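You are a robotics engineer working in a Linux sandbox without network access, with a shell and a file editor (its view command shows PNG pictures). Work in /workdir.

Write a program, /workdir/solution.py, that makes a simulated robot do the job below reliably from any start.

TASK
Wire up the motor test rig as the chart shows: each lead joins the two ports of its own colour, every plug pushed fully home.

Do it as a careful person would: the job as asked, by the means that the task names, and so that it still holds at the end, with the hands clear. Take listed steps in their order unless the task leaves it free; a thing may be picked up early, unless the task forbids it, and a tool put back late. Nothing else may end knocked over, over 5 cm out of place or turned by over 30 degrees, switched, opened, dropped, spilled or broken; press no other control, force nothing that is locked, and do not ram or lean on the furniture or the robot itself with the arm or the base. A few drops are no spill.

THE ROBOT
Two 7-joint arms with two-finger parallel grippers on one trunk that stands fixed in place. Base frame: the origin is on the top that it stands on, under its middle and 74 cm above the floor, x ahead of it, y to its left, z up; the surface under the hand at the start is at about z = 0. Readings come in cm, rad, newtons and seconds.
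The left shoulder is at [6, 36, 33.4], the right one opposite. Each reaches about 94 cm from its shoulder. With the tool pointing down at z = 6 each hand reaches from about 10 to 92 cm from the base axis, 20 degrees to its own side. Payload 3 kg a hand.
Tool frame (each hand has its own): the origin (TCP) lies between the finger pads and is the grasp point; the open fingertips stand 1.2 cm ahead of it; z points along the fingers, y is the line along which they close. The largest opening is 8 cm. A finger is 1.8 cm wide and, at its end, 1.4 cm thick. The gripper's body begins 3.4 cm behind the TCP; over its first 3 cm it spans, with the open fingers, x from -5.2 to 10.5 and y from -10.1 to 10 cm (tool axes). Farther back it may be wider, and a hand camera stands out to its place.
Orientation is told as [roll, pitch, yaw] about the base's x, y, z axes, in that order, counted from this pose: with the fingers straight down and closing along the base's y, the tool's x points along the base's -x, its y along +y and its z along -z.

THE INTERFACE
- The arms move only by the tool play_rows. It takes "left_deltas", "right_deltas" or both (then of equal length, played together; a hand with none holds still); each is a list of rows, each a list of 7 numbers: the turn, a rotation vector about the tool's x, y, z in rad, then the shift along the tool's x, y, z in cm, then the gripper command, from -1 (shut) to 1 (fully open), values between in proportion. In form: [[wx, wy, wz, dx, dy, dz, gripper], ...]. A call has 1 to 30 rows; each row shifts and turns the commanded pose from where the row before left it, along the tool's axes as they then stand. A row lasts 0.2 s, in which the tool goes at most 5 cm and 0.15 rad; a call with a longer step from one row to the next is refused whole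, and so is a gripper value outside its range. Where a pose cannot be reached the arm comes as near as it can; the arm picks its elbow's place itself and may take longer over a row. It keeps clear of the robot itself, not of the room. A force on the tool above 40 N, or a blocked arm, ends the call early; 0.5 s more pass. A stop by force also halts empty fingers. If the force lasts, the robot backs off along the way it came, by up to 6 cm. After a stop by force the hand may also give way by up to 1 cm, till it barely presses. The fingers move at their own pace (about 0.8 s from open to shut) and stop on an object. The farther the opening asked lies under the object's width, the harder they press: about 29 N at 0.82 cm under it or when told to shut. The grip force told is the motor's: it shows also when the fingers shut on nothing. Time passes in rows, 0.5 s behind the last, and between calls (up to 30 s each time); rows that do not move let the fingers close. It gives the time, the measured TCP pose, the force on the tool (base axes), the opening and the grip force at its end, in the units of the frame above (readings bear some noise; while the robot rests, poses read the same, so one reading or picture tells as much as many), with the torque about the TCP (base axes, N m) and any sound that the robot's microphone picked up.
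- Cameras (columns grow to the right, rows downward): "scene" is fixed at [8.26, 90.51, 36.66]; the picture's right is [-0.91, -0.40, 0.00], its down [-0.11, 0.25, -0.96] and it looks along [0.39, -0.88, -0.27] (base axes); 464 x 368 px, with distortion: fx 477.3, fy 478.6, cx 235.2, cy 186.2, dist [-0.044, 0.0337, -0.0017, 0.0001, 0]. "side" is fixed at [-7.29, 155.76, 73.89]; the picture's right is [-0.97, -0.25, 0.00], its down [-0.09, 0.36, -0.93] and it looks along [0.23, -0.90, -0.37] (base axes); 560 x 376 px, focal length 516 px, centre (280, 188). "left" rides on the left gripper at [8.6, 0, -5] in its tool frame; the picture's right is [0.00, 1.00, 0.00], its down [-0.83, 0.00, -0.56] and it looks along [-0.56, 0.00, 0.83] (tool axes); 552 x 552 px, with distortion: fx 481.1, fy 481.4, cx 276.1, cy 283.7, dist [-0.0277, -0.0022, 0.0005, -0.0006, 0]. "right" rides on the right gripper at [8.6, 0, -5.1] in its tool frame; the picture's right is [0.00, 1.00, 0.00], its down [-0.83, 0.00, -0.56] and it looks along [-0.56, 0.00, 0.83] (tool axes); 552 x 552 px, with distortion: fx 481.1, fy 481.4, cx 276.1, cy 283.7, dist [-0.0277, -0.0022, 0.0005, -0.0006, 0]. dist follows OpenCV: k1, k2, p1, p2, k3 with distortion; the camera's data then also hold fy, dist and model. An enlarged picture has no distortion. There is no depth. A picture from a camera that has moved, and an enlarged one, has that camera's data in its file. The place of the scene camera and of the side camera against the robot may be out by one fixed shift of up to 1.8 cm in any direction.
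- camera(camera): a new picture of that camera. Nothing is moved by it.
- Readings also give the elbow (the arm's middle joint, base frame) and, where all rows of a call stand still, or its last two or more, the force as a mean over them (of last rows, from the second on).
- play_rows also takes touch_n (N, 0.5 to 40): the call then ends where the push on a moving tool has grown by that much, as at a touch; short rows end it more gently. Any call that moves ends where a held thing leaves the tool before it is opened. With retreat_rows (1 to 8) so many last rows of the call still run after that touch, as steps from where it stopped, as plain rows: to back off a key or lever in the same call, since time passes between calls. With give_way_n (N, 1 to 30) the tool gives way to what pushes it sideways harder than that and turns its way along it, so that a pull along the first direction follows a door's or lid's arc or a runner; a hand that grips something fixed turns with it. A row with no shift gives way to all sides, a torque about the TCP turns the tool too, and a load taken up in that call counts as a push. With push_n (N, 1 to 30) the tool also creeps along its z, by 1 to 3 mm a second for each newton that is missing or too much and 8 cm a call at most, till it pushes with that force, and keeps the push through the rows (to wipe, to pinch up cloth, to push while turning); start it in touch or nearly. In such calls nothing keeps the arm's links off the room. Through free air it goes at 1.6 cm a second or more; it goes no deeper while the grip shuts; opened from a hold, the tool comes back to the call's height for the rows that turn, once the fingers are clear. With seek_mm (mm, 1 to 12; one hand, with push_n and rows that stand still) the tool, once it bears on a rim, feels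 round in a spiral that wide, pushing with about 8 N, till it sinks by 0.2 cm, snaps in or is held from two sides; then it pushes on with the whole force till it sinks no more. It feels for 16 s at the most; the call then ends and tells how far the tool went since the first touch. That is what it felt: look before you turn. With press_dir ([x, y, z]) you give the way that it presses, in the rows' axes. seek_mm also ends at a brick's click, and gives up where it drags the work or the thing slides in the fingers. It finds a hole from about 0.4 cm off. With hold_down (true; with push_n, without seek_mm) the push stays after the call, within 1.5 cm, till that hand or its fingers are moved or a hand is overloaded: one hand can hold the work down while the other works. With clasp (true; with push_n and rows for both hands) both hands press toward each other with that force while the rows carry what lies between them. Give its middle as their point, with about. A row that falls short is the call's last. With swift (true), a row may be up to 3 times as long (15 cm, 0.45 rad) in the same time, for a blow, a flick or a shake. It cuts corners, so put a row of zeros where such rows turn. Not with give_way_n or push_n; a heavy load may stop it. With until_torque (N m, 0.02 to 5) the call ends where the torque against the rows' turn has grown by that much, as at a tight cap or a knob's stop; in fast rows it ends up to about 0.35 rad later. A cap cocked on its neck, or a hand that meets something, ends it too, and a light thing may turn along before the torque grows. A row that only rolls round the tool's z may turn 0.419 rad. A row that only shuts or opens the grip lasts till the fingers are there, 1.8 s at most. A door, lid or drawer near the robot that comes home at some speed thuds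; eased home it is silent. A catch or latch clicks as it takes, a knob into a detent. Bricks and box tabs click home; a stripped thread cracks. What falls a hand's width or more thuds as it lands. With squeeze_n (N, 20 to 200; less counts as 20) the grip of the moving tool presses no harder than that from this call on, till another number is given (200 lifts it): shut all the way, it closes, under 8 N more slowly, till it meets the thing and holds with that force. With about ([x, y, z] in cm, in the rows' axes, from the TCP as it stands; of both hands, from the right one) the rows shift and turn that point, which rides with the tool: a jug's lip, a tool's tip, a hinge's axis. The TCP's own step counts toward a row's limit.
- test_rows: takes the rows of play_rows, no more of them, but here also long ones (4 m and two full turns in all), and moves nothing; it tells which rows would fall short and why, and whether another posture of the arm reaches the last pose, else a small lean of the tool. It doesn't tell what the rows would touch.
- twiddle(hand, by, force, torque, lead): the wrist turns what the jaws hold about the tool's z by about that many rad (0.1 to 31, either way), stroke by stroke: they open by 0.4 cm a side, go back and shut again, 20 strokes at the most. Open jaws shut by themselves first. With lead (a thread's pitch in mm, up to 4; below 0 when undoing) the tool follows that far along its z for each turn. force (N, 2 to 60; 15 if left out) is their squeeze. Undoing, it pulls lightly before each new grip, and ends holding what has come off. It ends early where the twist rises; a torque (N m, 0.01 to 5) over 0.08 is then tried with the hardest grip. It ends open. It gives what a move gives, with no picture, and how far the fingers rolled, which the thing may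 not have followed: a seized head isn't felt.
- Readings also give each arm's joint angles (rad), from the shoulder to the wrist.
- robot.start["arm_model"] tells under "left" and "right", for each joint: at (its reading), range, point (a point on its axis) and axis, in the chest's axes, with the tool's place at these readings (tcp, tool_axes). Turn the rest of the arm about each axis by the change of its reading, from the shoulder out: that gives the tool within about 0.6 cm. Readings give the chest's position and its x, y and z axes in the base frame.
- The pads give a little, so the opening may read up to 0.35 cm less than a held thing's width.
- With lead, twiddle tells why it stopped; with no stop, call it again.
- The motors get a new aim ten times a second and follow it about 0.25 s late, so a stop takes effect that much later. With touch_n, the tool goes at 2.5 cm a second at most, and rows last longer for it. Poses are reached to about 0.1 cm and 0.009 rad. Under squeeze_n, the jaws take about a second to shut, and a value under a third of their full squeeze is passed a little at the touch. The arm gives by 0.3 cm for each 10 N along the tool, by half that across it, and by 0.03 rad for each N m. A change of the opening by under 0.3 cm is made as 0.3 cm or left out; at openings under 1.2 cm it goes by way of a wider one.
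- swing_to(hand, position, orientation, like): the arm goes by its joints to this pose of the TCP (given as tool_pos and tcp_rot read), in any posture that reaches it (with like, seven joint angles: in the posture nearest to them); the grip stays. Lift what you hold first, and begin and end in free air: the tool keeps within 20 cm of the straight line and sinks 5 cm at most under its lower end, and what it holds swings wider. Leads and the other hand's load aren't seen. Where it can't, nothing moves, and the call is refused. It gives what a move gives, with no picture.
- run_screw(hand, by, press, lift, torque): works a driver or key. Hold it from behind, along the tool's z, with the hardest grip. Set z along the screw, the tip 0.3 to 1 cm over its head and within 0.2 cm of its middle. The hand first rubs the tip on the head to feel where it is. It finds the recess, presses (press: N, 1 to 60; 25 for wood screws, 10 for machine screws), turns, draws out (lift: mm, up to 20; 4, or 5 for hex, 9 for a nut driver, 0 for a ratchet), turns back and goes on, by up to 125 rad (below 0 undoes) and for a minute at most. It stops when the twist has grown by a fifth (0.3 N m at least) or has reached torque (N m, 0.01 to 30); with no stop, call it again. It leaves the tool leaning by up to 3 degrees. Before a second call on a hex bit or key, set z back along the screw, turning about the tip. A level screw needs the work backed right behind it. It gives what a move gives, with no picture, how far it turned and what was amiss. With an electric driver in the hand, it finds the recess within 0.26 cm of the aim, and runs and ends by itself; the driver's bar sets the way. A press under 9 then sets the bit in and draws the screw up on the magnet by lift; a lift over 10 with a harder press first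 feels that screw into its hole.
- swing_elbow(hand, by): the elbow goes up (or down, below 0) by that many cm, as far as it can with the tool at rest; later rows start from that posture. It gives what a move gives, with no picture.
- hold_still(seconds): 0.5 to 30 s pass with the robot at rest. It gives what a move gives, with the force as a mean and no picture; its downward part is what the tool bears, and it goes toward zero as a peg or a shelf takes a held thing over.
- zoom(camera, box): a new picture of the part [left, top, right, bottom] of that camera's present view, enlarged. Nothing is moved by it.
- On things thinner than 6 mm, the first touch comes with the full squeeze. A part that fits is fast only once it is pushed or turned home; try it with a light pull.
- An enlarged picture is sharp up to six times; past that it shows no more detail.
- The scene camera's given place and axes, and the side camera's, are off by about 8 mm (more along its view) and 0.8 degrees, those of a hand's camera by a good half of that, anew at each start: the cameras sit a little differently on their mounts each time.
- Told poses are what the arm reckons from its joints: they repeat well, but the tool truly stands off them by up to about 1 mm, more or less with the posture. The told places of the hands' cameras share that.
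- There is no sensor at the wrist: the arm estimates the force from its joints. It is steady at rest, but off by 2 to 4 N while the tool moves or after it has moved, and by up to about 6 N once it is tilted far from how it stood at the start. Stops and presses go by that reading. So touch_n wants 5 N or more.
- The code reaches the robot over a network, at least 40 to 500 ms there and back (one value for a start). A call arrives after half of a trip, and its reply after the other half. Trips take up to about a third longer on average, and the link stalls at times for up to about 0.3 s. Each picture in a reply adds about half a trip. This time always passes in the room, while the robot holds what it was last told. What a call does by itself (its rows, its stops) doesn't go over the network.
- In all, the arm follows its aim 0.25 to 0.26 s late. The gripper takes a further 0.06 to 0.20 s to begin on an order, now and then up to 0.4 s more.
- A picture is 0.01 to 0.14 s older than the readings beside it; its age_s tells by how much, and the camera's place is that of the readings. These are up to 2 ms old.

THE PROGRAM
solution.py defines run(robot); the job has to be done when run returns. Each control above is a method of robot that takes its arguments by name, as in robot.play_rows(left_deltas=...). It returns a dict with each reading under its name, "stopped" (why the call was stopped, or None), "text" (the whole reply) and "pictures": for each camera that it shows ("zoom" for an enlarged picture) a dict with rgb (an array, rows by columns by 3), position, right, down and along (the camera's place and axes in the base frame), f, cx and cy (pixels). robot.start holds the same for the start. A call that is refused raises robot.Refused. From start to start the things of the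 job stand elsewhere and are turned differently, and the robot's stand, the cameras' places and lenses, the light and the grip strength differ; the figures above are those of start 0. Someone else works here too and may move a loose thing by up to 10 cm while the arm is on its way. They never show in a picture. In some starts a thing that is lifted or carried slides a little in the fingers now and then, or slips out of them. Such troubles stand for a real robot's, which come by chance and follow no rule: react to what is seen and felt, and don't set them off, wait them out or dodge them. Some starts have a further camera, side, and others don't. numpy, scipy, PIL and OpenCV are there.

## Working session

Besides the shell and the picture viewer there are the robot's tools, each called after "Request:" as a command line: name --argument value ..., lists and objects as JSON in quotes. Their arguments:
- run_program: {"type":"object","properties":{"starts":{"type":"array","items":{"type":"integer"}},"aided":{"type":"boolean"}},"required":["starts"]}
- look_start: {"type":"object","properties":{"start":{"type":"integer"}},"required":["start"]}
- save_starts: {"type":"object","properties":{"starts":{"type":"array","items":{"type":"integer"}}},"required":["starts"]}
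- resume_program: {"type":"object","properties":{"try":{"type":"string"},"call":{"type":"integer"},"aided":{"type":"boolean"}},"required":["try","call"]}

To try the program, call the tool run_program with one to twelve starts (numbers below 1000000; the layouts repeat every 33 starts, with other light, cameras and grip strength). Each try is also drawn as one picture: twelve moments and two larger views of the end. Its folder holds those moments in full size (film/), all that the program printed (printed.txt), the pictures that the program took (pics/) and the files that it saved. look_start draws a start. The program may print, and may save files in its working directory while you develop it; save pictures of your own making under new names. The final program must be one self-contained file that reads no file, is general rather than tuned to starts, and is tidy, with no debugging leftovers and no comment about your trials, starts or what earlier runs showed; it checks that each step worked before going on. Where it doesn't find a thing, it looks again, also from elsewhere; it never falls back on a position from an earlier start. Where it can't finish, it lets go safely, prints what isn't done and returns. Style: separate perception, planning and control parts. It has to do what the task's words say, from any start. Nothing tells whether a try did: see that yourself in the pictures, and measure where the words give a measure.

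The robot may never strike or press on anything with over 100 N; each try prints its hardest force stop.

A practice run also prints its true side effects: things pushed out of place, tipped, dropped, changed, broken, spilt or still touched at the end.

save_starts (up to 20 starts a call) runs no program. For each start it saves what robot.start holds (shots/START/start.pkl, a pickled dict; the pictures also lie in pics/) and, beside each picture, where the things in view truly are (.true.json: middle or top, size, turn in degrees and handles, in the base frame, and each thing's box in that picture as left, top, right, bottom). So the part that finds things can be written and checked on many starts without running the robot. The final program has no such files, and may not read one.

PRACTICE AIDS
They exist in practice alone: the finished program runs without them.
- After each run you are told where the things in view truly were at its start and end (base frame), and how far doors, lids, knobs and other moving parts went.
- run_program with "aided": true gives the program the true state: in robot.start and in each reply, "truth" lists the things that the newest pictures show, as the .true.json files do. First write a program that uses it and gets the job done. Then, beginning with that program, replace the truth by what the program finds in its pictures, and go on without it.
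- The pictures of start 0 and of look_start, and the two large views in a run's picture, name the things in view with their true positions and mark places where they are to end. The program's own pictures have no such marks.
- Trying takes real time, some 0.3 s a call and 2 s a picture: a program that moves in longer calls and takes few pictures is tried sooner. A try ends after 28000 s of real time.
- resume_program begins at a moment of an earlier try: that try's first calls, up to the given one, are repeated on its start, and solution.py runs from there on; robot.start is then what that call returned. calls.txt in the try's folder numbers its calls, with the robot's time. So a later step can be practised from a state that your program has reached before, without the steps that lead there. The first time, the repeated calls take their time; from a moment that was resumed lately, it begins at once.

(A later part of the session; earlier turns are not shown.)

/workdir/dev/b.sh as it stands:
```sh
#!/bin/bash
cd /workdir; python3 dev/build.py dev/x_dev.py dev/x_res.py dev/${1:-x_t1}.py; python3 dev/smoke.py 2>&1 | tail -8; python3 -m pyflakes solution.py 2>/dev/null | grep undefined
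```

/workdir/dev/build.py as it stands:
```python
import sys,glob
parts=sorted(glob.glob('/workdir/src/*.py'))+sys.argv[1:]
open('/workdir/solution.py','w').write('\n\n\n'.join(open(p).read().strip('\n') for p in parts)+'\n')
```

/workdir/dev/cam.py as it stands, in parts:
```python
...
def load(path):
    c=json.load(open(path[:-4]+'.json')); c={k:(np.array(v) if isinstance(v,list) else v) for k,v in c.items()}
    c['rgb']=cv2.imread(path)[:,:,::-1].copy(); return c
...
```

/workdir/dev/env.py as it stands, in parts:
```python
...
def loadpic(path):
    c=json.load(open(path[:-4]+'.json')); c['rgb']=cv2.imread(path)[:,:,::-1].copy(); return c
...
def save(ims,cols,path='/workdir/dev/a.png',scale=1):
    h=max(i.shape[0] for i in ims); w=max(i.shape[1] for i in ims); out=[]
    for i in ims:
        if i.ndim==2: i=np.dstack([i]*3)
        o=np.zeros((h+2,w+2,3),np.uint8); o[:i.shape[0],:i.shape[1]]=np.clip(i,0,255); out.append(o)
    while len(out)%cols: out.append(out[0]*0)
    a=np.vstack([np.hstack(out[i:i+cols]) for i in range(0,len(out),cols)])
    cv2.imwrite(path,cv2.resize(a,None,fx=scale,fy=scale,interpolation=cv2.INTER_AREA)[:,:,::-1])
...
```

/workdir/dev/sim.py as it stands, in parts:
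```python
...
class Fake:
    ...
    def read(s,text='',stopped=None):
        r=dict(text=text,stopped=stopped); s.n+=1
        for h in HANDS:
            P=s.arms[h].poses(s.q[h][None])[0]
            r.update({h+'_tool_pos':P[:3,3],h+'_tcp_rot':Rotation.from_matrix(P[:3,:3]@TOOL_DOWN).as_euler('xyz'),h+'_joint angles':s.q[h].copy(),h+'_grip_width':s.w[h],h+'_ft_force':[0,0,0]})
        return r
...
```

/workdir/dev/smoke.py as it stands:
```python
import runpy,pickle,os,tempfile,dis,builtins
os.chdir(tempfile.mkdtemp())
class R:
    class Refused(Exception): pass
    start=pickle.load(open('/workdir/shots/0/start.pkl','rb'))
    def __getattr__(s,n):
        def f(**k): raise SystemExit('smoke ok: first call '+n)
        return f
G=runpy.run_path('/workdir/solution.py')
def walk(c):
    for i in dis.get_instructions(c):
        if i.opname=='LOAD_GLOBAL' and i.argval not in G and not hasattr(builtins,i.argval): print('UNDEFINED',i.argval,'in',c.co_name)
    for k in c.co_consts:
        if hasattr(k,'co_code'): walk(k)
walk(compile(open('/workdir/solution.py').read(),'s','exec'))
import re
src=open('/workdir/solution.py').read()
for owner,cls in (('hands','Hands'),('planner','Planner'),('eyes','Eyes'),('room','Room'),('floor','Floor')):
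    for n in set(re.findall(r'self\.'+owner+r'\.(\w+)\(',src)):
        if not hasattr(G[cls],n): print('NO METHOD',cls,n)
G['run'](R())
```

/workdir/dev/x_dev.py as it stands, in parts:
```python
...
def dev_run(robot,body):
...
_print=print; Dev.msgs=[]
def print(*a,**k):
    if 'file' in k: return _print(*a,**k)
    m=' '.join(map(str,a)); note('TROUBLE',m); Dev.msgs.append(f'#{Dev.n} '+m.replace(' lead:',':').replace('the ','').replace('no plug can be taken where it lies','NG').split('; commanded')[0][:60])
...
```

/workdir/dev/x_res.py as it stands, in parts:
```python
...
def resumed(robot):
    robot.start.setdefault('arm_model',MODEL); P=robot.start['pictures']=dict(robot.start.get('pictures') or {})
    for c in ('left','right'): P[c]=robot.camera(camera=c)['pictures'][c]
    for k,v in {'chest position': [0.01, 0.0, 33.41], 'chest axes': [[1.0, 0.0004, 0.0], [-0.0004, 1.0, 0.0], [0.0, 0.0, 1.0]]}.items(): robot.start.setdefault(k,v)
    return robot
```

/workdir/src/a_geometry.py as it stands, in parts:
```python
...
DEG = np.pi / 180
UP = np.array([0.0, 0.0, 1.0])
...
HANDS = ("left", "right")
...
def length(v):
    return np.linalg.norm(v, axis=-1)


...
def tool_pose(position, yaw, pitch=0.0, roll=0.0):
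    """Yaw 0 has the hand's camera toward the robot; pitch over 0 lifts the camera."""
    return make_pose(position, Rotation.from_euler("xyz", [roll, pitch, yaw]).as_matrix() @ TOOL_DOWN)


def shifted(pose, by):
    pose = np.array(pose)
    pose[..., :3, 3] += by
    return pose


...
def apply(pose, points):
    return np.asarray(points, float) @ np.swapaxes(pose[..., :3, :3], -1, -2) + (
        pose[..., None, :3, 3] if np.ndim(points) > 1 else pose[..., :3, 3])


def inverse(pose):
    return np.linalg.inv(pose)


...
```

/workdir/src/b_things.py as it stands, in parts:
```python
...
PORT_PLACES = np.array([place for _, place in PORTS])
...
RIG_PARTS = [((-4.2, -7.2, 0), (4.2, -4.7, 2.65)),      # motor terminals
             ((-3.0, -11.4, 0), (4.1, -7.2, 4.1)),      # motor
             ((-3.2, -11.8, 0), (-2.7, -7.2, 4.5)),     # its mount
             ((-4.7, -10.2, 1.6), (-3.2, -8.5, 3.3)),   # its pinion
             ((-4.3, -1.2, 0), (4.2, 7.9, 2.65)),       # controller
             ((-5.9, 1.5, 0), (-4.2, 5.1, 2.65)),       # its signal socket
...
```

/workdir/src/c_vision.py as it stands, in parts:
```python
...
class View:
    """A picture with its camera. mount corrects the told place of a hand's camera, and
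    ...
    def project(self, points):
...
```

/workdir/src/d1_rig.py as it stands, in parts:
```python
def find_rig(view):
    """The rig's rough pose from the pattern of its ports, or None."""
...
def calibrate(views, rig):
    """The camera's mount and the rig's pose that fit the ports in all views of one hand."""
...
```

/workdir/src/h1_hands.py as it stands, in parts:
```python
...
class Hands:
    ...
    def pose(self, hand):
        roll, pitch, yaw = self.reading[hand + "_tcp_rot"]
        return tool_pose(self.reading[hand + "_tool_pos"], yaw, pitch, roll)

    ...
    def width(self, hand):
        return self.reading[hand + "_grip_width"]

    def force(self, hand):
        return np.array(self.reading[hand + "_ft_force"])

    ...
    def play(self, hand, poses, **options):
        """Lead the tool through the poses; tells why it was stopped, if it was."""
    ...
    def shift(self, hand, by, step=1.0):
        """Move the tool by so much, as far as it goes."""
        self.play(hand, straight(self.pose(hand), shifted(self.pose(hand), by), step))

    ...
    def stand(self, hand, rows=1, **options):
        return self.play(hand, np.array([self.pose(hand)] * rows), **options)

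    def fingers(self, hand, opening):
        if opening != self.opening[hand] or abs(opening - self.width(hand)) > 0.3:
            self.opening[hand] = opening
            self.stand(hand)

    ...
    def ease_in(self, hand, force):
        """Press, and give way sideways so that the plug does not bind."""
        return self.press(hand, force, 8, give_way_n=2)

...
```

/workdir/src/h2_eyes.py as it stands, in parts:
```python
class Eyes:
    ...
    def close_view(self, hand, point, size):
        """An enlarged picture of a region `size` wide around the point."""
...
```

Request:
resume_program --try "078_start83" --call 141

```text
start 83: the program ran to its end; ended at 277 s after 6 calls; force stops 0; side effects: none; picture: runs/079_start83/film.png
truly, at the start (base frame, cm): red lead middle [43.0, 32.7, 0.3]; red plug middle [39.8, 25.4, 0.6], turned 175.0 degrees; red plug middle [44.2, 24.8, 0.6], turned 174.0 degrees; black lead middle [31.4, 30.5, 0.3]; black plug middle [31.2, 22.5, 0.6], turned -164.0 degrees; black plug middle [35.4, 23.6, 0.6], turned -163.0 degrees; blue lead middle [44.8, -28.9, 0.3]; blue plug middle [40.3, -22.3, 0.6], turned -159.0 degrees; blue plug middle [44.5, -20.9, 0.6], turned -160.0 degrees; yellow lead middle [35.2, -26.2, 0.3]; yellow plug middle [31.7, -19.1, 0.6], turned -168.0 degrees; orange lead middle [19.4, -19.0, 0.3]; orange plug middle [22.1, -11.5, 0.6], turned 146.0 degrees; orange plug middle [25.7, -14.1, 0.6], turned 146.0 degrees; white lead middle [24.9, 32.6, 0.3]; white plug middle [23.1, 25.0, 0.6], turned -126.0 degrees
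truly, at the end (base frame, cm): red lead middle [43.0, 32.7, 0.3]; red plug middle [39.8, 25.4, 0.6], turned 175.0 degrees; red plug middle [44.2, 24.8, 0.6], turned 174.0 degrees; black lead middle [31.4, 30.5, 0.3]; black plug middle [31.2, 22.5, 0.6], turned -164.0 degrees; black plug middle [35.4, 23.6, 0.6], turned -163.0 degrees; blue lead middle [43.3, -2.6, 10.1]; blue plug middle [40.5, -5.6, 3.7], turned -89.0 degrees; blue plug middle [40.5, 0.3, 3.7], turned 133.0 degrees; yellow lead middle [35.2, -26.2, 0.3]; yellow plug middle [31.7, -19.1, 0.6], turned -168.0 degrees; yellow plug middle [36.0, -18.3, 0.6], turned -168.0 degrees; orange lead middle [19.4, -19.0, 0.3]; orange plug middle [22.1, -11.5, 0.6], turned 146.0 degrees; orange plug middle [25.7, -14.1, 0.6], turned 146.0 degrees; white lead middle [24.9, 32.6, 0.3]
t: 270.8
left_tool_pos: [40.67, 0.04, 4.84]
left_tcp_rot: [0.019, -0.07, -0.787]
left_ft_force: [0.9, -1.1, 25.4]
left_mean force: [1.89, -0.71, 24.06]
left_moment: [0.11, -0.11, -0.1]
left_grip_width: 1.05
left_grasp_force: 37.2
left_joint angles: [0.974, 0.421, -0.14, 2.419, 0.143, 0.239, -0.075]
left_elbow: [18.41, 19.8, 58.9]
right_tool_pos: [36.98, -37.03, 43.99]
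right_tcp_rot: [0.002, 0.004, 1.571]
right_ft_force: [-0.3, -0.8, -0.7]
right_mean force: [-0.22, -0.77, -0.7]
right_moment: [0.12, 0.37, -0.08]
right_grip_width: 2.96
right_grasp_force: 0.0
right_joint angles: [-0.019, -0.799, -0.009, 2.496, -0.01, 1.447, -1.593]
right_elbow: [-10.9, -35.8, 61.39]
left joints allow a turn about the tool's z of: [4.538, -2.793]
chest position: [-0.01, 0.01, 33.39]
chest axes: [[1.0, 0.0, 0.0004], [0.0, 1.0, 0.0], [-0.0004, 0.0, 1.0]]
head pan, tilt: [-0.003, 1.131]
heard: snap
start [40.67  0.04  4.84] [ 0.9 -1.1 25.4] 1.05 
touch [40.67  0.03  4.85] [ 0.5 -0.2 -0.3] 1.05 stopped in row 1 (left hand): the force on the tool changed by as much as was asked; the commanded pose now lies on the row's line, as far along as the tool got
t: 273.1
left_tool_pos: [40.67, 0.03, 4.85]
left_tcp_rot: [0.017, -0.071, -0.789]
left_ft_force: [0.5, -0.2, -0.3]
left_moment: [-0.09, 0.03, 0.1]
left_grip_width: 1.05
left_grasp_force: 37.6
left_joint angles: [0.97, 0.419, -0.136, 2.419, 0.141, 0.237, -0.077]
left_elbow: [18.41, 19.91, 58.91]
right_tool_pos: [37.0, -37.02, 43.97]
right_tcp_rot: [0.002, 0.004, 1.571]
right_ft_force: [1.6, -0.7, -0.4]
right_moment: [0.13, 0.54, 0.01]
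right_grip_width: 2.96
right_grasp_force: 0.0
right_joint angl
open [40.69  0.03  4.86] [ 0.8 -0.6 -0.1] 1.73 
up.05 [40.68  0.02  4.86] [ 1.  -0.5 -0.2] 1.73 
back [40.52  0.18  7.05] [ 0.8  0.  -1.3] 1.73
```

```bash
cd /workdir && cat > dev/x_e13.py <<'E'
V=2
def run(robot):
    def body(J):
        H=J.hands; h=min(HANDS,key=lambda h:H.pose(h)[2,3])
        for k in HANDS: H.opening[k]=round(H.width(k),1)
        H.opening[h]=0
        def show(tag): _print(tag,H.pose(h)[:3,3],H.force(h).round(1),H.width(h),(H.reading['stopped'] or '')[:30],[l for l in H.reading['text'].splitlines() if 'heard' in l or 'command' in l and 'stopped' not in l])
        show('start')
        if V==1: H.play(h,shifted(H.pose(h),-0.3*UP)[None],touch_n=0.5); show('touch')
        H.fingers(h,1.7); show('open')
        H.stand(h,3); show('stand')
        H.shift(h,0.05*UP); show('up.05')
        H.stand(h,3); show('stand')
        H.shift(h,2.2*UP); show('up2.2')
    dev_run(resumed(robot),body)
E
bash dev/b.sh x_e13 >/dev/null
```

```text
(no output)
```

Request:
resume_program --try "078_start83" --call 141

```text
start 83: the program ran to its end; ended at 279 s after 7 calls; force stops 1, the hardest at 40 N; side effects: blue lead is still touched; picture: runs/080_start83/film.png
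truly, at the start (base frame, cm): red lead middle [43.0, 32.7, 0.3]; red plug middle [39.8, 25.4, 0.6], turned 175.0 degrees; red plug middle [44.2, 24.8, 0.6], turned 174.0 degrees; black lead middle [31.4, 30.5, 0.3]; black plug middle [31.2, 22.5, 0.6], turned -164.0 degrees; black plug middle [35.4, 23.6, 0.6], turned -163.0 degrees; blue lead middle [44.8, -28.9, 0.3]; blue plug middle [40.3, -22.3, 0.6], turned -159.0 degrees; blue plug middle [44.5, -20.9, 0.6], turned -160.0 degrees; yellow lead middle [35.2, -26.2, 0.3]; yellow plug middle [31.7, -19.1, 0.6], turned -168.0 degrees; orange lead middle [19.4, -19.0, 0.3]; orange plug middle [22.1, -11.5, 0.6], turned 146.0 degrees; orange plug middle [25.7, -14.1, 0.6], turned 146.0 degrees; white lead middle [24.9, 32.6, 0.3]; white plug middle [23.1, 25.0, 0.6], turned -126.0 degrees
truly, at the end (base frame, cm): red lead middle [43.0, 32.7, 0.3]; red plug middle [39.8, 25.4, 0.6], turned 175.0 degrees; red plug middle [44.2, 24.8, 0.6], turned 174.0 degrees; black lead middle [31.4, 30.5, 0.3]; black plug middle [31.2, 22.5, 0.6], turned -164.0 degrees; black plug middle [35.4, 23.6, 0.6], turned -163.0 degrees; blue lead middle [44.1, -2.7, 8.6]; blue plug middle [40.5, -5.6, 3.7], turned -89.0 degrees; blue plug middle [40.5, 0.3, 3.7], turned 133.0 degrees; yellow lead middle [35.2, -26.2, 0.3]; yellow plug middle [31.7, -19.1, 0.6], turned -168.0 degrees; yellow plug middle [36.0, -18.3, 0.6], turned -168.0 degrees; orange lead middle [19.4, -19.0, 0.3]; orange plug middle [22.1, -11.5, 0.6], turned 146.0 degrees; orange plug middle [25.7, -14.1, 0.6], turned 146.0 degrees; white lead middle [24.9, 32.6, 0.3]
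start [40.67  0.04  4.84] [ 0.9 -1.1 25.4] 1.05  ['heard: snap']
open [40.68 -0.    4.87] [-0.3 -1.6 -0.5] 1.73  []
stand [40.68 -0.    4.87] [ 0.1 -1.6 -0.2] 1.73  []
up.05 [40.72  0.01  4.3 ] [ 8.3 -8.  10. ] 1.73  []
stand [40.72  0.02  4.3 ] [ 7.9 -8.  10. ] 1.73  []
up2.2 [40.7   0.02  4.66] [0.6 0.3 1.1] 1.73 stopped in row 3 (left hand):  []
```

```bash
cd /workdir && cat > dev/x_e13.py <<'E'
V=2
def run(robot):
    def body(J):
        H=J.hands; h=min(HANDS,key=lambda h:H.pose(h)[2,3])
        for k in HANDS: H.opening[k]=round(H.width(k),1)
        H.opening[h]=0
        def show(tag): _print(tag,H.pose(h)[:3,3],H.force(h).round(1),H.width(h),(H.reading['stopped'] or '')[:130],[l for l in H.reading['text'].splitlines() if 'heard' in l or 'command' in l and 'stopped' not in l])
        def pics():
            J.eyes.close_view(h,H.pose(h)[:3,3]+0.5*UP,8)
            v=View(H.robot.camera(camera='scene')['pictures']['scene']); u=v.project(H.pose(h)[:3,3]); H.robot.zoom(camera='scene',box=[int(x) for x in np.r_[u-38,u+38]])
        show('start')
        H.fingers(h,1.7); show('open'); pics()
        H.shift(h,0.05*UP); show('up.05'); pics()
        for i in range(4): H.shift(h,0.3*UP); show('up.3')
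        pics()
    dev_run(resumed(robot),body)
E
bash dev/b.sh x_e13 >/dev/null
```

```text
(no output)
```

Request:
resume_program --try "078_start83" --call 141

```text
start 83: the program ran to its end; ended at 283 s after 17 calls; force stops 0; side effects: rig is still touched; blue lead is still touched; picture: runs/081_start83/film.png
truly, at the start (base frame, cm): red lead middle [43.0, 32.7, 0.3]; red plug middle [39.8, 25.4, 0.6], turned 175.0 degrees; red plug middle [44.2, 24.8, 0.6], turned 174.0 degrees; black lead middle [31.4, 30.5, 0.3]; black plug middle [31.2, 22.5, 0.6], turned -164.0 degrees; black plug middle [35.4, 23.6, 0.6], turned -163.0 degrees; blue lead middle [44.8, -28.9, 0.3]; blue plug middle [40.3, -22.3, 0.6], turned -159.0 degrees; blue plug middle [44.5, -20.9, 0.6], turned -160.0 degrees; yellow lead middle [35.2, -26.2, 0.3]; yellow plug middle [31.7, -19.1, 0.6], turned -168.0 degrees; orange lead middle [19.4, -19.0, 0.3]; orange plug middle [22.1, -11.5, 0.6], turned 146.0 degrees; orange plug middle [25.7, -14.1, 0.6], turned 146.0 degrees; white lead middle [24.9, 32.6, 0.3]; white plug middle [23.1, 25.0, 0.6], turned -126.0 degrees
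truly, at the end (base frame, cm): red lead middle [43.0, 32.7, 0.3]; red plug middle [39.8, 25.4, 0.6], turned 175.0 degrees; red plug middle [44.2, 24.8, 0.6], turned 174.0 degrees; black lead middle [31.4, 30.5, 0.3]; black plug middle [31.2, 22.5, 0.6], turned -164.0 degrees; black plug middle [35.4, 23.6, 0.6], turned -163.0 degrees; blue lead middle [44.2, -2.9, 8.2]; blue plug middle [40.5, -5.6, 3.7], turned -89.0 degrees; blue plug middle [40.5, 0.3, 3.7], turned 133.0 degrees; yellow lead middle [35.2, -26.2, 0.3]; yellow plug middle [31.7, -19.1, 0.6], turned -168.0 degrees; yellow plug middle [36.0, -18.3, 0.6], turned -168.0 degrees; orange lead middle [19.4, -19.0, 0.3]; orange plug middle [22.1, -11.5, 0.6], turned 146.0 degrees; orange plug middle [25.7, -14.1, 0.6], turned 146.0 degrees; white lead middle [24.9, 32.6, 0.3]
start [40.67  0.04  4.84] [ 0.9 -1.1 25.4] 1.05  ['heard: snap']
open [40.68 -0.    4.87] [-0.3 -1.6 -0.5] 1.73  []
up.05 [40.72 -0.    4.33] [ 5.7 -8.2 11.5] 1.73  []
up.3 [40.71  0.01  4.33] [  8.  -10.    3.1] 1.73  []
up.3 [40.71 -0.    4.33] [ 9.  -9.2 -1.2] 1.73  []
up.3 [40.71  0.01  4.34] [ 11.6 -11.   -8.9] 1.73  []
up.3 [40.68  0.01  4.41] [ 13.3 -12.6 -15.5] 1.73  []
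```

```bash
cd /workdir && ls runs/081_start83/pics/*.png; python3 - <<'E'
import glob,cv2,numpy as np
fs=sorted(glob.glob('/workdir/runs/081_start83/pics/*zoom*.png'))
im=[cv2.resize(cv2.imread(f),(440,440)) for f in fs]
cv2.imwrite('/workdir/dev/a.png',np.vstack([np.hstack(im[0::2]),np.hstack(im[1::2])]))
E
```

```text
runs/081_start83/pics/176_left.png
runs/081_start83/pics/177_right.png
runs/081_start83/pics/179_zoom.png
runs/081_start83/pics/180_scene.png
runs/081_start83/pics/181_zoom.png
runs/081_start83/pics/183_zoom.png
runs/081_start83/pics/184_scene.png
runs/081_start83/pics/185_zoom.png
runs/081_start83/pics/190_zoom.png
runs/081_start83/pics/191_scene.png
runs/081_start83/pics/192_zoom.png
```

View /workdir/dev/a.png

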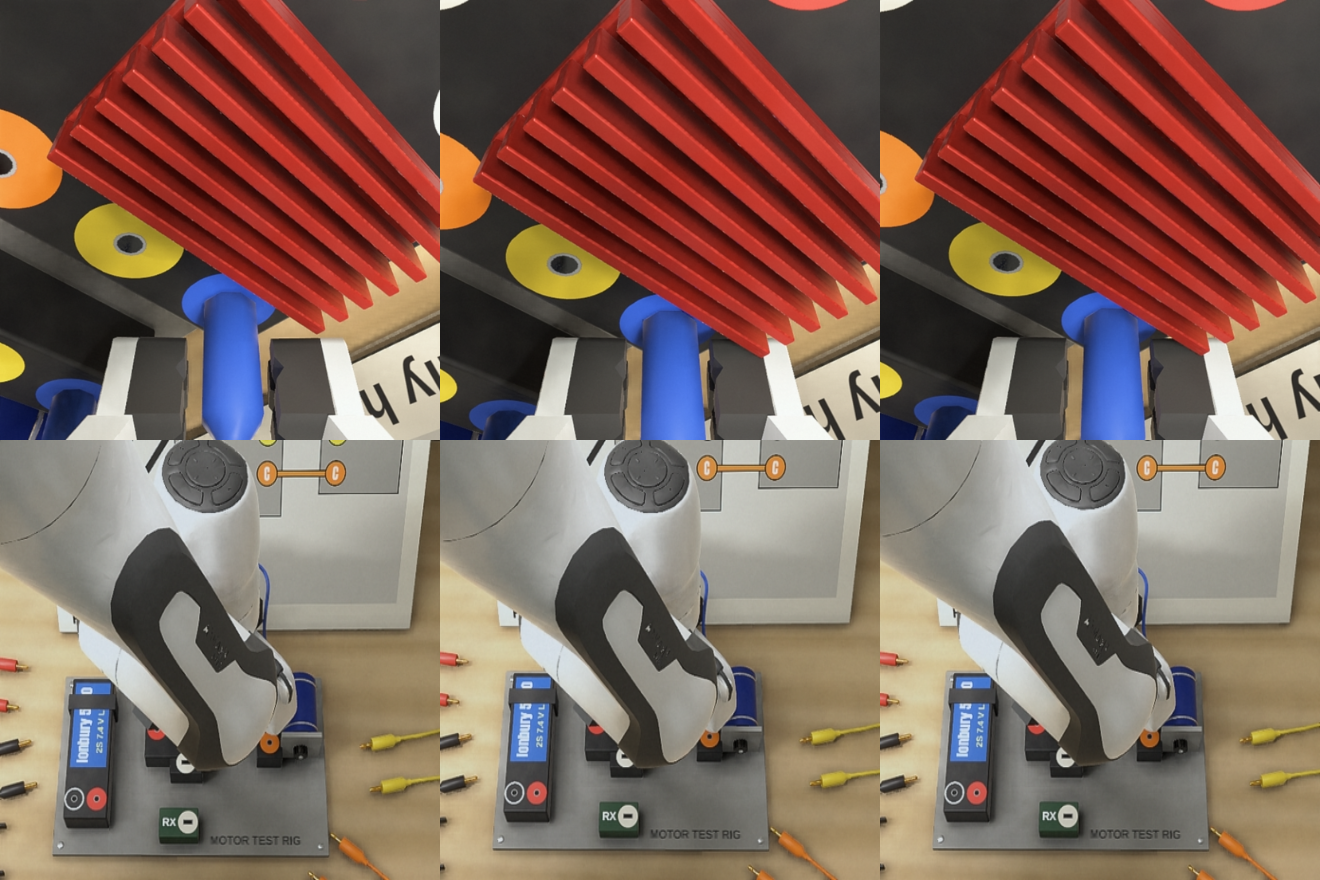

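```bash
cd /workdir && cat dev/env.py | head -40; sed -n 1,45p src/c_vision.py; ls runs/078_start83/pics | head -30
```

```text
import sys,glob,pickle,json,time
for _p in sorted(glob.glob('/workdir/src/*.py')): exec(compile(open(_p).read(),_p,'exec'))
np.set_printoptions(precision=2,suppress=True,linewidth=170)
def start(k): return pickle.load(open(f'/workdir/shots/{k}/start.pkl','rb'))
def loadpic(path):
    c=json.load(open(path[:-4]+'.json')); c['rgb']=cv2.imread(path)[:,:,::-1].copy(); return c
def survey(k):
    return pickle.load(open(sorted(glob.glob(f'/workdir/runs/*_start{k}/survey.pkl'))[-1],'rb'))
def save(ims,cols,path='/workdir/dev/a.png',scale=1):
    h=max(i.shape[0] for i in ims); w=max(i.shape[1] for i in ims); out=[]
    for i in ims:
        if i.ndim==2: i=np.dstack([i]*3)
        o=np.zeros((h+2,w+2,3),np.uint8); o[:i.shape[0],:i.shape[1]]=np.clip(i,0,255); out.append(o)
    while len(out)%cols: out.append(out[0]*0)
    a=np.vstack([np.hstack(out[i:i+cols]) for i in range(0,len(out),cols)])
    cv2.imwrite(path,cv2.resize(a,None,fx=scale,fy=scale,interpolation=cv2.INTER_AREA)[:,:,::-1])
def own_balls(tool,opening):
    b=finger_balls(opening); return apply(tool,b[:,:3]),b[:,3]+0.15
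CAL=pickle.load(open('/workdir/dev/cal.pkl','rb'))
def views_of(k,tags=('over',)):
    L=survey(k); P={h:Palette(View(p,CAL[k][h][0],own_balls(T,8)),CAL[k][h][1]) for t,h,p,_,T in L if t=='mid'}
    return [View(p,CAL[k][h][0],own_balls(T,8),P[h]) for t,h,p,_,T in L if t in tags]
def true_plugs(k):
    T={}
    for l in survey(k):
        for t in l[3]:
            if t['name'].endswith('plug'): T[(t['name'],tuple(t['centre']))]=t
    return list(T.values())

def room_of(k,V=None):
    room=Room(); room.rig=CAL[k]['left'][1]; F=Floor()
    for v in (V or views_of(k))[::-1]: F.take_in(v,room)
    room.chart=find_chart(F); return room,F
def draw_plug(im,v,sh,pose,S=1,col=(255,0,255)):
    for rings in ([(sh.pin,sh.radius),(sh.shoulder,sh.radius),(sh.neck,.25)],[(0.05,.13),(.2,.2),(sh.pin,.2)]):
        p,_=outline(v,pose,np.concatenate([ring(r,32)-b*UP for b,r in rings])); u=(v.project(apply(pose,p))+.5)*S-.5
        for x in u: cv2.circle(im,np.round(x).astype(int).tolist(),1,col,-1)
def unpack(d):
    P=None
    if d['palette']: P=Palette.__new__(Palette); P.__dict__.update(d['palette'])
# =============================================================================
# Perception
# =============================================================================

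class View:
    """A picture with its camera. mount corrects the told place of a hand's camera, and
    balls (centres, radii) are parts of the robot that may be in the way. It shows about span cm across."""

    def __init__(self, picture, mount=np.eye(4), balls=((), ()), palette=None, span=42):
        axes = np.column_stack([picture["right"], picture["down"], picture["along"]])
        self.told = make_pose(picture["position"], Rotation.from_matrix(axes).as_matrix())
        self.pose = self.told @ mount
        self.image = np.ascontiguousarray(picture["rgb"], np.float32)
        self.focal = np.array([picture["f"], picture.get("fy", picture["f"])])
        self.centre = np.array([picture["cx"], picture["cy"]])
        self.dist = picture.get("dist", (0, 0, 0, 0, 0))
        self.depth = self.ball_depths(self.local(np.reshape(balls[0], (-1, 3))), np.array(balls[1]))
        self.depth[:2] = self.depth[-2:] = self.depth[:, :2] = self.depth[:, -2:] = 0
        self.shares = palette.shares(self.image, span) if palette else {}

    @property
    def place(self):
        return self.pose[:3, 3]

    def local(self, points):
        return (np.asarray(points, float) - self.place) @ self.pose[:3, :3]

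    def ball_depths(self, centres, radii):
        """For each pixel, the depth of the nearest ball that covers it."""
        size = self.image.shape[1::-1]
        pixels = np.stack(np.meshgrid(*(np.arange(1.5, n, 4) for n in size)), -1)
        rays = unit(np.dstack([(pixels - self.centre) / self.focal, np.ones(pixels.shape[:2])]))
        along = rays @ centres.T
        covered = (along > 0) & (along ** 2 > (centres ** 2).sum(1) - radii ** 2)
        depths = np.min(np.where(covered, centres[:, 2], 1e3), -1, initial=1e3)
        return cv2.resize(np.float32(depths), size, interpolation=cv2.INTER_NEAREST)

    def scale(self, point):
        """Pixels to the cm at the point."""
        return self.focal[0] / max(self.local(point)[2], 1)

    def project(self, points):
        local = self.local(points)
        depth = np.maximum(local[..., 2], 1e-3)
        x, y = local[..., 0] / depth, local[..., 1] / depth
000_left.json
000_left.png
000_right.json
000_right.png
000_scene.json
000_scene.png
000_side.json
000_side.png
007_left.json
007_left.png
010_left.json
010_left.png
012_left.json
012_left.png
015_left.json
015_left.png
017_left.json
017_left.png
020_left.json
020_left.png
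022_left.json
022_left.png
028_right.json
028_right.png
030_right.json
030_right.png
033_right.json
033_right.png
035_right.json
035_right.png
```

```bash
cd /workdir && cat > dev/hs.py <<'E'
exec(open('/workdir/dev/env.py').read())
d='/workdir/runs/078_start83/pics/'
ims=[]
for hand,names in (('left',['010','012','015','017','020','022']),):
    V=[View(loadpic(f'{d}{n}_{hand}.png')) for n in names]
    rig=find_rig(View(loadpic(d+'007_left.png')))
    mount,rig=calibrate(V,rig); print(rig[:3,3])
    for n in names[1:5]:
        v=View(loadpic(f'{d}{n}_{hand}.png'),mount); S=4
        c=v.project(apply(rig,(0.7,3.3,3.2))); x0,y0=(c-85).astype(int)
        im=cv2.resize(v.image[y0:y0+170,x0:x0+170],None,fx=S,fy=S,interpolation=cv2.INTER_CUBIC).clip(0,255).astype(np.uint8).copy()
        for z,col in ((3.25,(0,255,0)),(3.85,(0,255,255))):
            P=apply(rig,[(-2.4,1.5,z),(3.8,1.5,z),(3.8,5.2,z),(-2.4,5.2,z)]); u=((v.project(P)-(x0,y0)+.5)*S-.5).round().astype(np.int32)
            cv2.polylines(im,[u],True,col,1)
        ims.append(im)
save(ims,2)
E
python3 dev/hs.py
```

```text
[37.73  0.36 -0.  ]
```

View /workdir/dev/a.png

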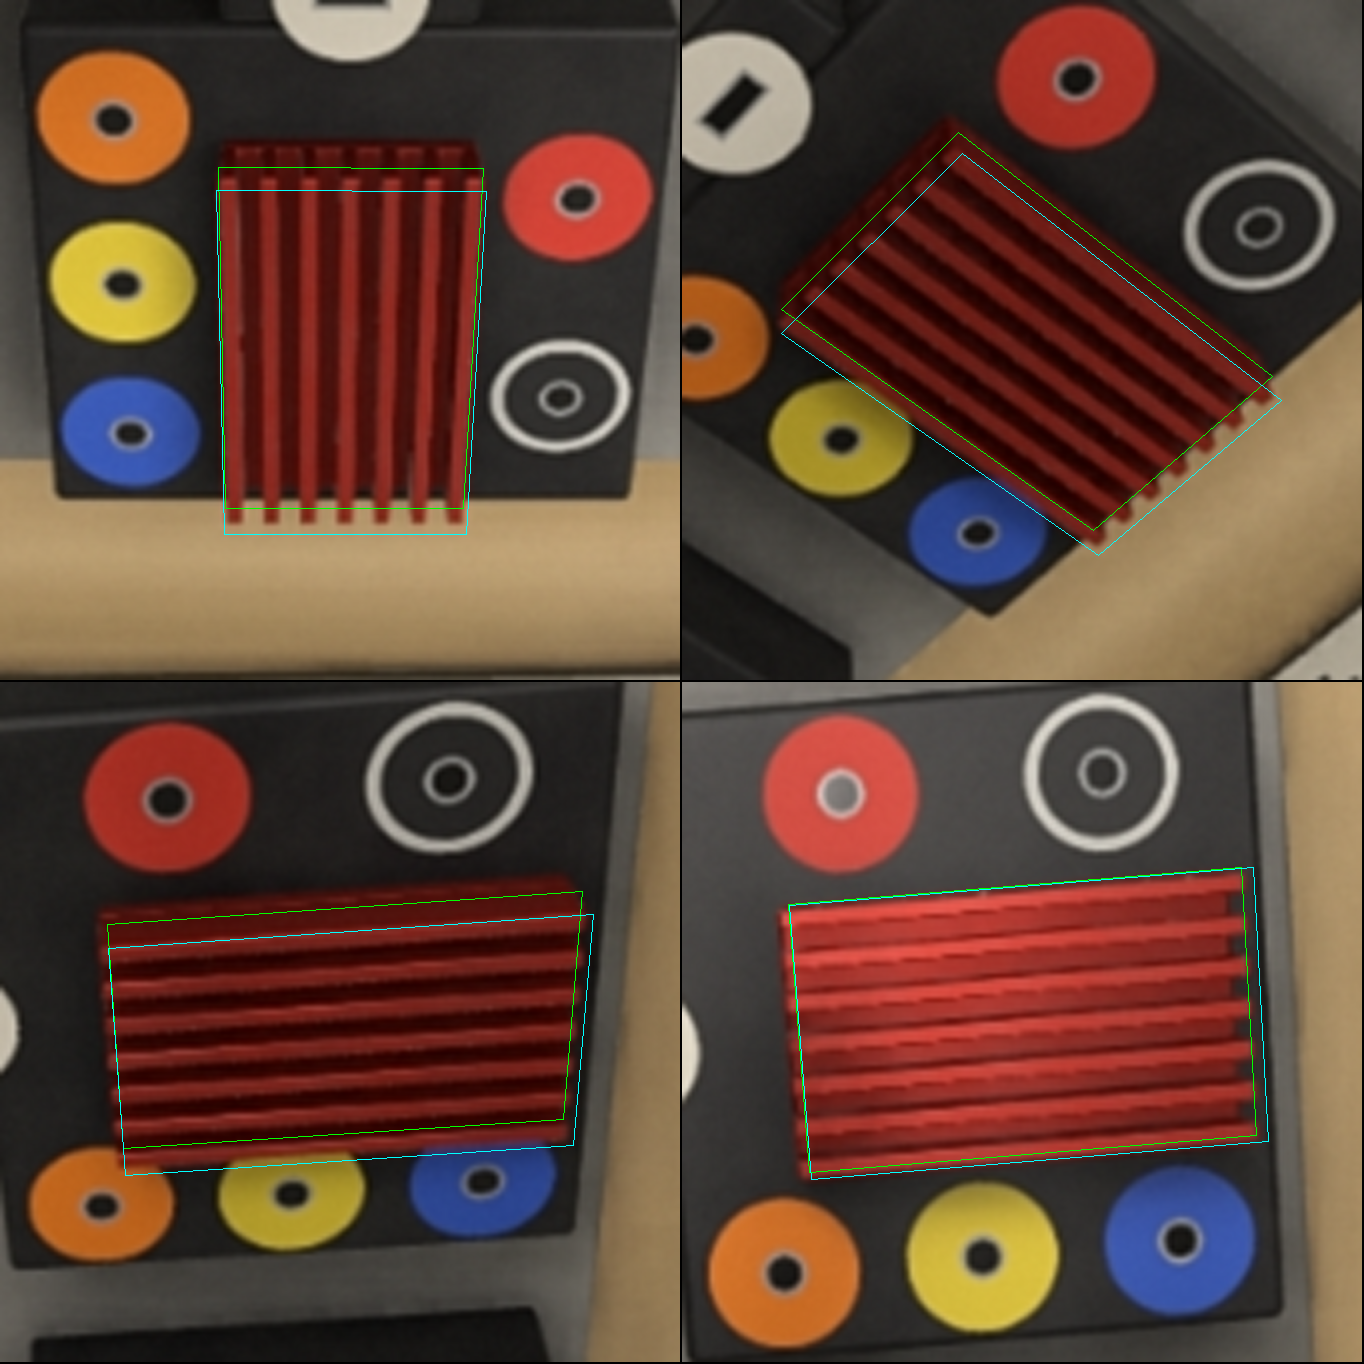

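```bash
cd /workdir && cat > dev/hs2.py <<'E'
exec(open('/workdir/dev/env.py').read())
import re
rows=[]
for d in sorted(glob.glob('/workdir/runs/07[4-8]*')):
    try: rigs=pickle.load(open(d+'/ports.pkl','rb'))[0]; L=open(d+'/log.txt').read().splitlines()
    except Exception: continue
    for l in L:
        if "'push_n': 2" in l:
            a=[np.array(x.split(),float) for x in re.findall(r'\[([^\]]*)\]',l)[:3]]
            h='left' if ' play l ' in l else 'right'; rig=rigs[h]
            T=inverse(rig)@tool_pose(a[0],a[1][2]*DEG,a[1][1]*DEG,a[1][0]*DEG)
            port=length((PORT_PLACES-T[:3,3])[:,:2]).argmin()
            tips=apply(T,[(x,s*y,1.2) for x in np.linspace(-.9,.9,7) for y in np.linspace(.55,1.95,6) for s in (-1,1)])
            for k,(lo,hi) in enumerate(RIG_PARTS):
                m=((tips[:,:2]>np.array(lo[:2]))&(tips[:,:2]<np.array(hi[:2]))).all(1)
                if k in(1,2,6) and m.any(): rows.append((k,port,tips[m,2].min(),'snap' in l,'limit' in l,"'push_n': 20" in l,d[-11:],l.split()[0]))
            if port in (3,4,5,6,7) and not any(r[-1]==l.split()[0] for r in rows[-1:]): rows.append((0,port,tips[:,2].min(),'snap' in l,'limit' in l,"'push_n': 20" in l,d[-11:],l.split()[0]))
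for k in (6,0,1,2):
    R=[r for r in rows if r[0]==k and not r[5]]
    print('part',k,len(R))
    for z in np.arange(3.1,5,.1):
        S=[r for r in R if z<=r[2]<z+.1]
        if S: print(f'  {z:.1f} snap {sum(r[3] for r in S):3d} none {sum(not r[3] and not r[4] for r in S):3d} stop {sum(r[4] for r in S):3d}')
E
python3 dev/hs2.py
```

```text
part 6 448
  3.3 snap   2 none   0 stop   0
  3.4 snap   1 none   0 stop   0
  3.5 snap   1 none   0 stop   0
  3.6 snap   2 none   0 stop   0
  3.7 snap  37 none  14 stop   1
  3.8 snap 140 none 133 stop   4
  3.9 snap  30 none  14 stop   1
  4.0 snap  11 none  10 stop   0
  4.1 snap   1 none  10 stop   0
  4.2 snap   4 none  12 stop   0
  4.3 snap   0 none   8 stop   0
  4.4 snap   1 none   9 stop   0
  4.5 snap   0 none   2 stop   0
  4.6 snap   1 none   0 stop   0
  4.7 snap   0 none   3 stop   0
part 0 35
  3.3 snap   3 none   0 stop   0
  3.4 snap   2 none   0 stop   0
  3.5 snap   3 none   0 stop   0
  3.6 snap   8 none   1 stop   0
  3.7 snap   5 none   1 stop   0
  3.8 snap   2 none   0 stop   0
  3.9 snap   1 none   1 stop   0
  4.0 snap   1 none   1 stop   0
  4.2 snap   0 none   1 stop   0
  4.3 snap   0 none   1 stop   0
  4.4 snap   0 none   1 stop   0
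part 1 223
  3.6 snap   0 none   1 stop   0
  3.7 snap   1 none   1 stop   0
  3.8 snap   2 none   0 stop   0
  3.9 snap  10 none   2 stop   0
  4.0 snap  19 none   1 stop   0
  4.1 snap  21 none   1 stop   0
  4.2 snap  17 none   2 stop   0
  4.3 snap  20 none   1 stop   0
  4.4 snap   4 none   1 stop   0
  4.5 snap  15 none   1 stop   2
  4.6 snap  30 none  30 stop  13
  4.7 snap   4 none   4 stop   2
  4.8 snap   1 none   4 stop   0
  4.9 snap   1 none   3 stop   0
part 2 77
  4.5 snap   1 none   1 stop   0
  4.6 snap  26 none  26 stop  11
  4.7 snap   6 none   1 stop   2
```

```bash
cd /workdir && cat > dev/x_e13.py <<'E'
def run(robot):
    def body(J):
        H=J.hands; h=min(HANDS,key=lambda h:H.pose(h)[2,3])
        for k in HANDS: H.opening[k]=round(H.width(k),1)
        H.opening[h]=0
        def show(tag): _print(tag,H.pose(h)[:3,3],H.force(h).round(1),H.width(h),(H.reading['stopped'] or '')[:30],[l for l in H.reading['text'].splitlines() if 'heard' in l or 'command' in l and 'stopped' not in l])
        show('start')
        for dz in (0.3,-0.3,0.3,-0.3):
            H.play(h,shifted(H.pose(h),dz*UP)[None],touch_n=0.5); show(f'touch {dz}')
            H.fingers(h,1.5); show('open')
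            H.shift(h,0.15*UP); show('up.15')
            H.fingers(h,0); H.ease_in(h,20); show('eased')
    dev_run(resumed(robot),body)
E
bash dev/b.sh x_e13 >/dev/null
```

```text
(no output)
```

Request:
resume_program --try "078_start83" --call 200

```text
start 83: the program ran to its end; ended at 419 s after 22 calls; force stops 0; side effects: yellow lead a is still touched; blue lead is still touched; yellow lead is still touched; picture: runs/082_start83/film.png
truly, at the start (base frame, cm): red lead middle [43.0, 32.7, 0.3]; red plug middle [39.8, 25.4, 0.6], turned 175.0 degrees; red plug middle [44.2, 24.8, 0.6], turned 174.0 degrees; black lead middle [31.4, 30.5, 0.3]; black plug middle [31.2, 22.5, 0.6], turned -164.0 degrees; black plug middle [35.4, 23.6, 0.6], turned -163.0 degrees; blue lead middle [44.8, -28.9, 0.3]; blue plug middle [40.3, -22.3, 0.6], turned -159.0 degrees; blue plug middle [44.5, -20.9, 0.6], turned -160.0 degrees; yellow lead middle [35.2, -26.2, 0.3]; yellow plug middle [31.7, -19.1, 0.6], turned -168.0 degrees; orange lead middle [19.4, -19.0, 0.3]; orange plug middle [22.1, -11.5, 0.6], turned 146.0 degrees; orange plug middle [25.7, -14.1, 0.6], turned 146.0 degrees; white lead middle [24.9, 32.6, 0.3]; white plug middle [23.1, 25.0, 0.6], turned -126.0 degrees
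truly, at the end (base frame, cm): red lead middle [43.0, 32.7, 0.3]; red plug middle [39.8, 25.4, 0.6], turned 175.0 degrees; red plug middle [44.2, 24.8, 0.6], turned 174.0 degrees; black lead middle [31.4, 30.5, 0.3]; black plug middle [31.2, 22.5, 0.6], turned -164.0 degrees; black plug middle [35.4, 23.6, 0.6], turned -163.0 degrees; blue lead middle [43.5, -2.6, 9.8]; blue plug middle [40.5, -5.6, 3.7], turned -89.0 degrees; blue plug middle [40.5, 0.3, 3.7], turned 135.0 degrees; yellow lead middle [32.0, -6.6, 4.4]; yellow plug middle [37.7, -5.5, 3.7], turned 1.0 degrees; orange lead middle [19.4, -19.0, 0.3]; orange plug middle [22.1, -11.5, 0.6], turned 146.0 degrees; orange plug middle [25.7, -14.1, 0.6], turned 146.0 degrees; white lead middle [24.9, 32.6, 0.3]; white plug middle [23.1, 25.0, 0.6], turned -126.0 degrees
start [37.63 -5.54  5.45] [ 0.7 -3.4 22.4] 1.02  ['heard: snap']
touch 0.3 [37.6  -5.55  5.46] [-0.2 -0.5  1.2] 1.02 stopped in row 1 (right hand): []
open [37.61 -5.54  5.45] [ 0.5 -0.3  0.8] 1.53  []
up.15 [37.6  -5.52  5.33] [0.8 0.9 0.4] 1.53  []
eased [37.59 -5.55  5.33] [ 1.  -0.7 17.7] 1.02  []
touch -0.3 [37.5  -5.64  5.34] [1.7 1.6 0.9] 1.02 stopped in row 1 (right hand): []
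open [37.39 -5.69  5.37] [0.  2.6 2.7] 1.5  []
up.15 [37.39 -5.73  5.46] [-0.3  1.7 -1.2] 1.53  []
eased [37.47 -5.69  5.37] [ 1.3  1.1 18.6] 1.02  []
touch 0.3 [37.46 -5.7   5.37] [1.2 0.7 1.4] 1.02 stopped in row 1 (right hand): []
open [37.48 -5.69  5.39] [ 0.3 -0.1  2.9] 1.53  []
up.15 [37.48 -5.7   5.39] [-0.2  1.7  4.7] 1.5  []
eased [37.45 -5.72  5.36] [-1.5 -2.1 18.6] 1.02  []
touch -0.3 [37.38 -5.76  5.38] [ 3.  -1.1  2. ] 1.02 stopped in row 1 (right hand): []
open [37.25 -5.78  5.46] [-0.7  3.7  2.6] 1.5  []
up.15 [37.29 -5.82  5.48] [-0.5  3.9  0.4] 1.5  []
eased [37.38 -5.78  5.45] [-0.1  0.6 21.5] 1.02  []
```

```bash
cd /workdir && cat > dev/x_e13.py <<'E'
def run(robot):
    def body(J):
        H=J.hands; h=min(HANDS,key=lambda h:H.pose(h)[2,3])
        for k in HANDS: H.opening[k]=round(H.width(k),1)
        H.opening[h]=0
        def show(tag): _print(tag,H.pose(h)[:3,3],H.force(h).round(1),H.width(h),(H.reading['stopped'] or '')[:30],[l for l in H.reading['text'].splitlines() if 'heard' in l or 'command' in l and 'stopped' not in l])
        show('start')
        for v in (0,1,0,1):
            if v==0: H.ease_in(h,4)
            else: H.stand(h,8,give_way_n=4)
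            show(f'V{v}')
            H.fingers(h,1.7); show('open')
            H.shift(h,0.15*UP); show('up.15')
            H.fingers(h,0); H.ease_in(h,22); show('eased')
    dev_run(resumed(robot),body)
E
bash dev/b.sh x_e13 >/dev/null
```

```text
(no output)
```

Request:
resume_program --try "078_start83" --call 200

```text
start 83: the program ran to its end; ended at 426 s after 22 calls; force stops 0; side effects: yellow lead a is still touched; blue lead is still touched; yellow lead is still touched; picture: runs/083_start83/film.png
truly, at the start (base frame, cm): red lead middle [43.0, 32.7, 0.3]; red plug middle [39.8, 25.4, 0.6], turned 175.0 degrees; red plug middle [44.2, 24.8, 0.6], turned 174.0 degrees; black lead middle [31.4, 30.5, 0.3]; black plug middle [31.2, 22.5, 0.6], turned -164.0 degrees; black plug middle [35.4, 23.6, 0.6], turned -163.0 degrees; blue lead middle [44.8, -28.9, 0.3]; blue plug middle [40.3, -22.3, 0.6], turned -159.0 degrees; blue plug middle [44.5, -20.9, 0.6], turned -160.0 degrees; yellow lead middle [35.2, -26.2, 0.3]; yellow plug middle [31.7, -19.1, 0.6], turned -168.0 degrees; orange lead middle [19.4, -19.0, 0.3]; orange plug middle [22.1, -11.5, 0.6], turned 146.0 degrees; orange plug middle [25.7, -14.1, 0.6], turned 146.0 degrees; white lead middle [24.9, 32.6, 0.3]; white plug middle [23.1, 25.0, 0.6], turned -126.0 degrees
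truly, at the end (base frame, cm): red lead middle [43.0, 32.7, 0.3]; red plug middle [39.8, 25.4, 0.6], turned 175.0 degrees; red plug middle [44.2, 24.8, 0.6], turned 174.0 degrees; black lead middle [31.4, 30.5, 0.3]; black plug middle [31.2, 22.5, 0.6], turned -164.0 degrees; black plug middle [35.4, 23.6, 0.6], turned -163.0 degrees; blue lead middle [43.5, -2.6, 9.8]; blue plug middle [40.5, -5.6, 3.7], turned -89.0 degrees; blue plug middle [40.5, 0.3, 3.7], turned 135.0 degrees; yellow lead middle [32.1, -6.8, 4.4]; yellow plug middle [37.7, -5.6, 3.7], turned 1.0 degrees; orange lead middle [19.4, -19.0, 0.3]; orange plug middle [22.1, -11.5, 0.6], turned 146.0 degrees; orange plug middle [25.7, -14.1, 0.6], turned 146.0 degrees; white lead middle [24.9, 32.6, 0.3]; white plug middle [23.1, 25.0, 0.6], turned -126.0 degrees
start [37.63 -5.54  5.45] [ 0.7 -3.4 22.4] 1.02  ['heard: snap']
V0 [37.61 -5.56  5.45] [1.6 0.7 4.1] 1.02  []
open [37.56 -5.62  5.39] [-1.3  0.5  2.4] 1.7  []
up.15 [37.56 -5.75  5.5 ] [ 0.7 -0.4  0.9] 1.73  []
eased [37.55 -5.65  5.44] [-0.4  0.  22.8] 1.02  []
V1 [37.5  -5.69  5.46] [3.8 3.2 1.3] 1.02  []
open [37.37 -5.71  5.46] [-1.1  4.6  2.2] 1.67  []
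up.15 [37.37 -5.74  5.49] [-0.3  2.2 -0.4] 1.7  []
eased [37.46 -5.74  5.41] [-0.1 -1.4 19.4] 1.02  []
V0 [37.43 -5.78  5.42] [1.9 0.4 4.4] 1.02  []
open [37.4  -5.74  5.46] [0.2 2.3 1.5] 1.7  []
up.15 [37.4  -5.76  5.48] [3.5 2.4 2.6] 1.7  []
eased [37.38 -5.82  5.38] [ 0.2  1.4 22.4] 1.02  []
V1 [37.38 -5.81  5.38] [1.1 1.8 3. ] 1.02  []
open [37.24 -5.69  5.43] [-2.2  6.9  2.7] 1.63  []
up.15 [37.28 -5.82  5.54] [0.6 2.4 1.6] 1.7  []
eased [37.37 -5.83  5.52] [ 0.7  0.1 22.2] 1.02  []
```

```bash
cd /workdir && cat dev/zl.py | head -20; python3 - <<'E'
import pickle,glob,numpy as np
for d in sorted(glob.glob('/workdir/runs/078*')):
    for p,z in pickle.load(open(d+'/zooms.pkl','rb')):
        if z['who']=='leave_plug' and (z['open'] or z['rise']>.15 and z['fit']>.5): print(d[-2:],z['n'],p,z['open'],round(z['rise'],2),round(z['fit'],2),z['true'])
E
grep -n "def hole_contrast" -A22 src/*.py | cut -d- -f3- | cut -c1-140
```

```text
# zl.py GLOB who thr : zoomed port views whose rise is off the truth
exec(open('/workdir/dev/env.py').read())
import glob
ims=[]; E=[]
for d in sorted(glob.glob('/workdir/runs/'+sys.argv[1])):
    for port,z in pickle.load(open(d+'/zooms.pkl','rb')):
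        if z['who']!=sys.argv[2] or z['open'] or not z['true']: continue
        e=z['rise']-z['true'][0]; E.append((e,z['fit']))
        if abs(e)>float(sys.argv[3]):
            im=cv2.imdecode(z['jpg'],1)[:,:,::-1].copy(); im=cv2.resize(im,(420,420),interpolation=cv2.INTER_AREA); im=np.clip(im*1.3,0,255).astype(np.uint8)
            cv2.putText(im,f"{d[-2:]} #{z['n']} p{port} r{z['rise']:.2f} f{z['fit']:.2f} t{z['true'][0]}",(5,20),0,.6,(255,255,255),2); ims.append(im)
E=np.array(E); print(len(E),'bad',len(ims),'median',np.median(E[:,0]),'mad',np.median(abs(E[:,0])))
if ims: save(ims[:15],5,scale=.7)
81 1083 11 False 0.36 0.7 [np.float64(0.0)]
82 888 6 False 0.29 0.68 [np.float64(0.2)]
82 984 4 False 0.81 0.54 [np.float64(0.0)]
82 1005 6 False 0.3 0.69 [np.float64(0.2)]
82 1114 11 False 0.38 0.69 [np.float64(-0.0)]
84 1047 7 False 0.2 0.62 [np.float64(0.2)]
84 1700 6 False 0.25 0.71 [np.float64(0.0)]
85 1229 6 False 0.33 0.68 [np.float64(0.0)]
86 272 4 False 0.2 0.73 [np.float64(0.1)]
86 1219 11 False 0.3 0.72 [np.float64(-0.0)]
86 1303 6 False 0.42 0.66 [np.float64(-0.0)]
86 1886 10 False 0.33 0.73 [np.float64(0.2)]
87 1159 11 False 0.3 0.64 [np.float64(0.0)]
88 687 11 False 0.28 0.66 [np.float64(-0.0)]
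89 777 11 False 0.31 0.64 [np.float64(-0.0)]
90 863 6 False 0.26 0.68 [np.float64(0.1)]
src/d1_rig.py:107:def hole_contrast(view, rig, port, keyed):
    """How much darker a port's hole looks than its rim, in most directions; about 0 where a plug hides it."""
    rays = ring(1.0, 16)
    inner, outer = (rays * size for size in (((0.05, 0.25, 0), (0.3, 0.68, 0)) if keyed else (0.08, 0.26)))
    middles = PORT_PLACES[port] + grid((-0.1, -0.1), (0.11, 0.11), 0.033, 0).reshape(-1, 1, 3)
    hole, rim = (view.sample(apply(rig, middles + spots)).max(-1) for spots in (inner, outer))
    return np.quantile(np.log((rim + 10) / (hole + 10)), 0.2, axis=1).max() * view.shows(apply(rig, PORT_PLACES[port]))
```

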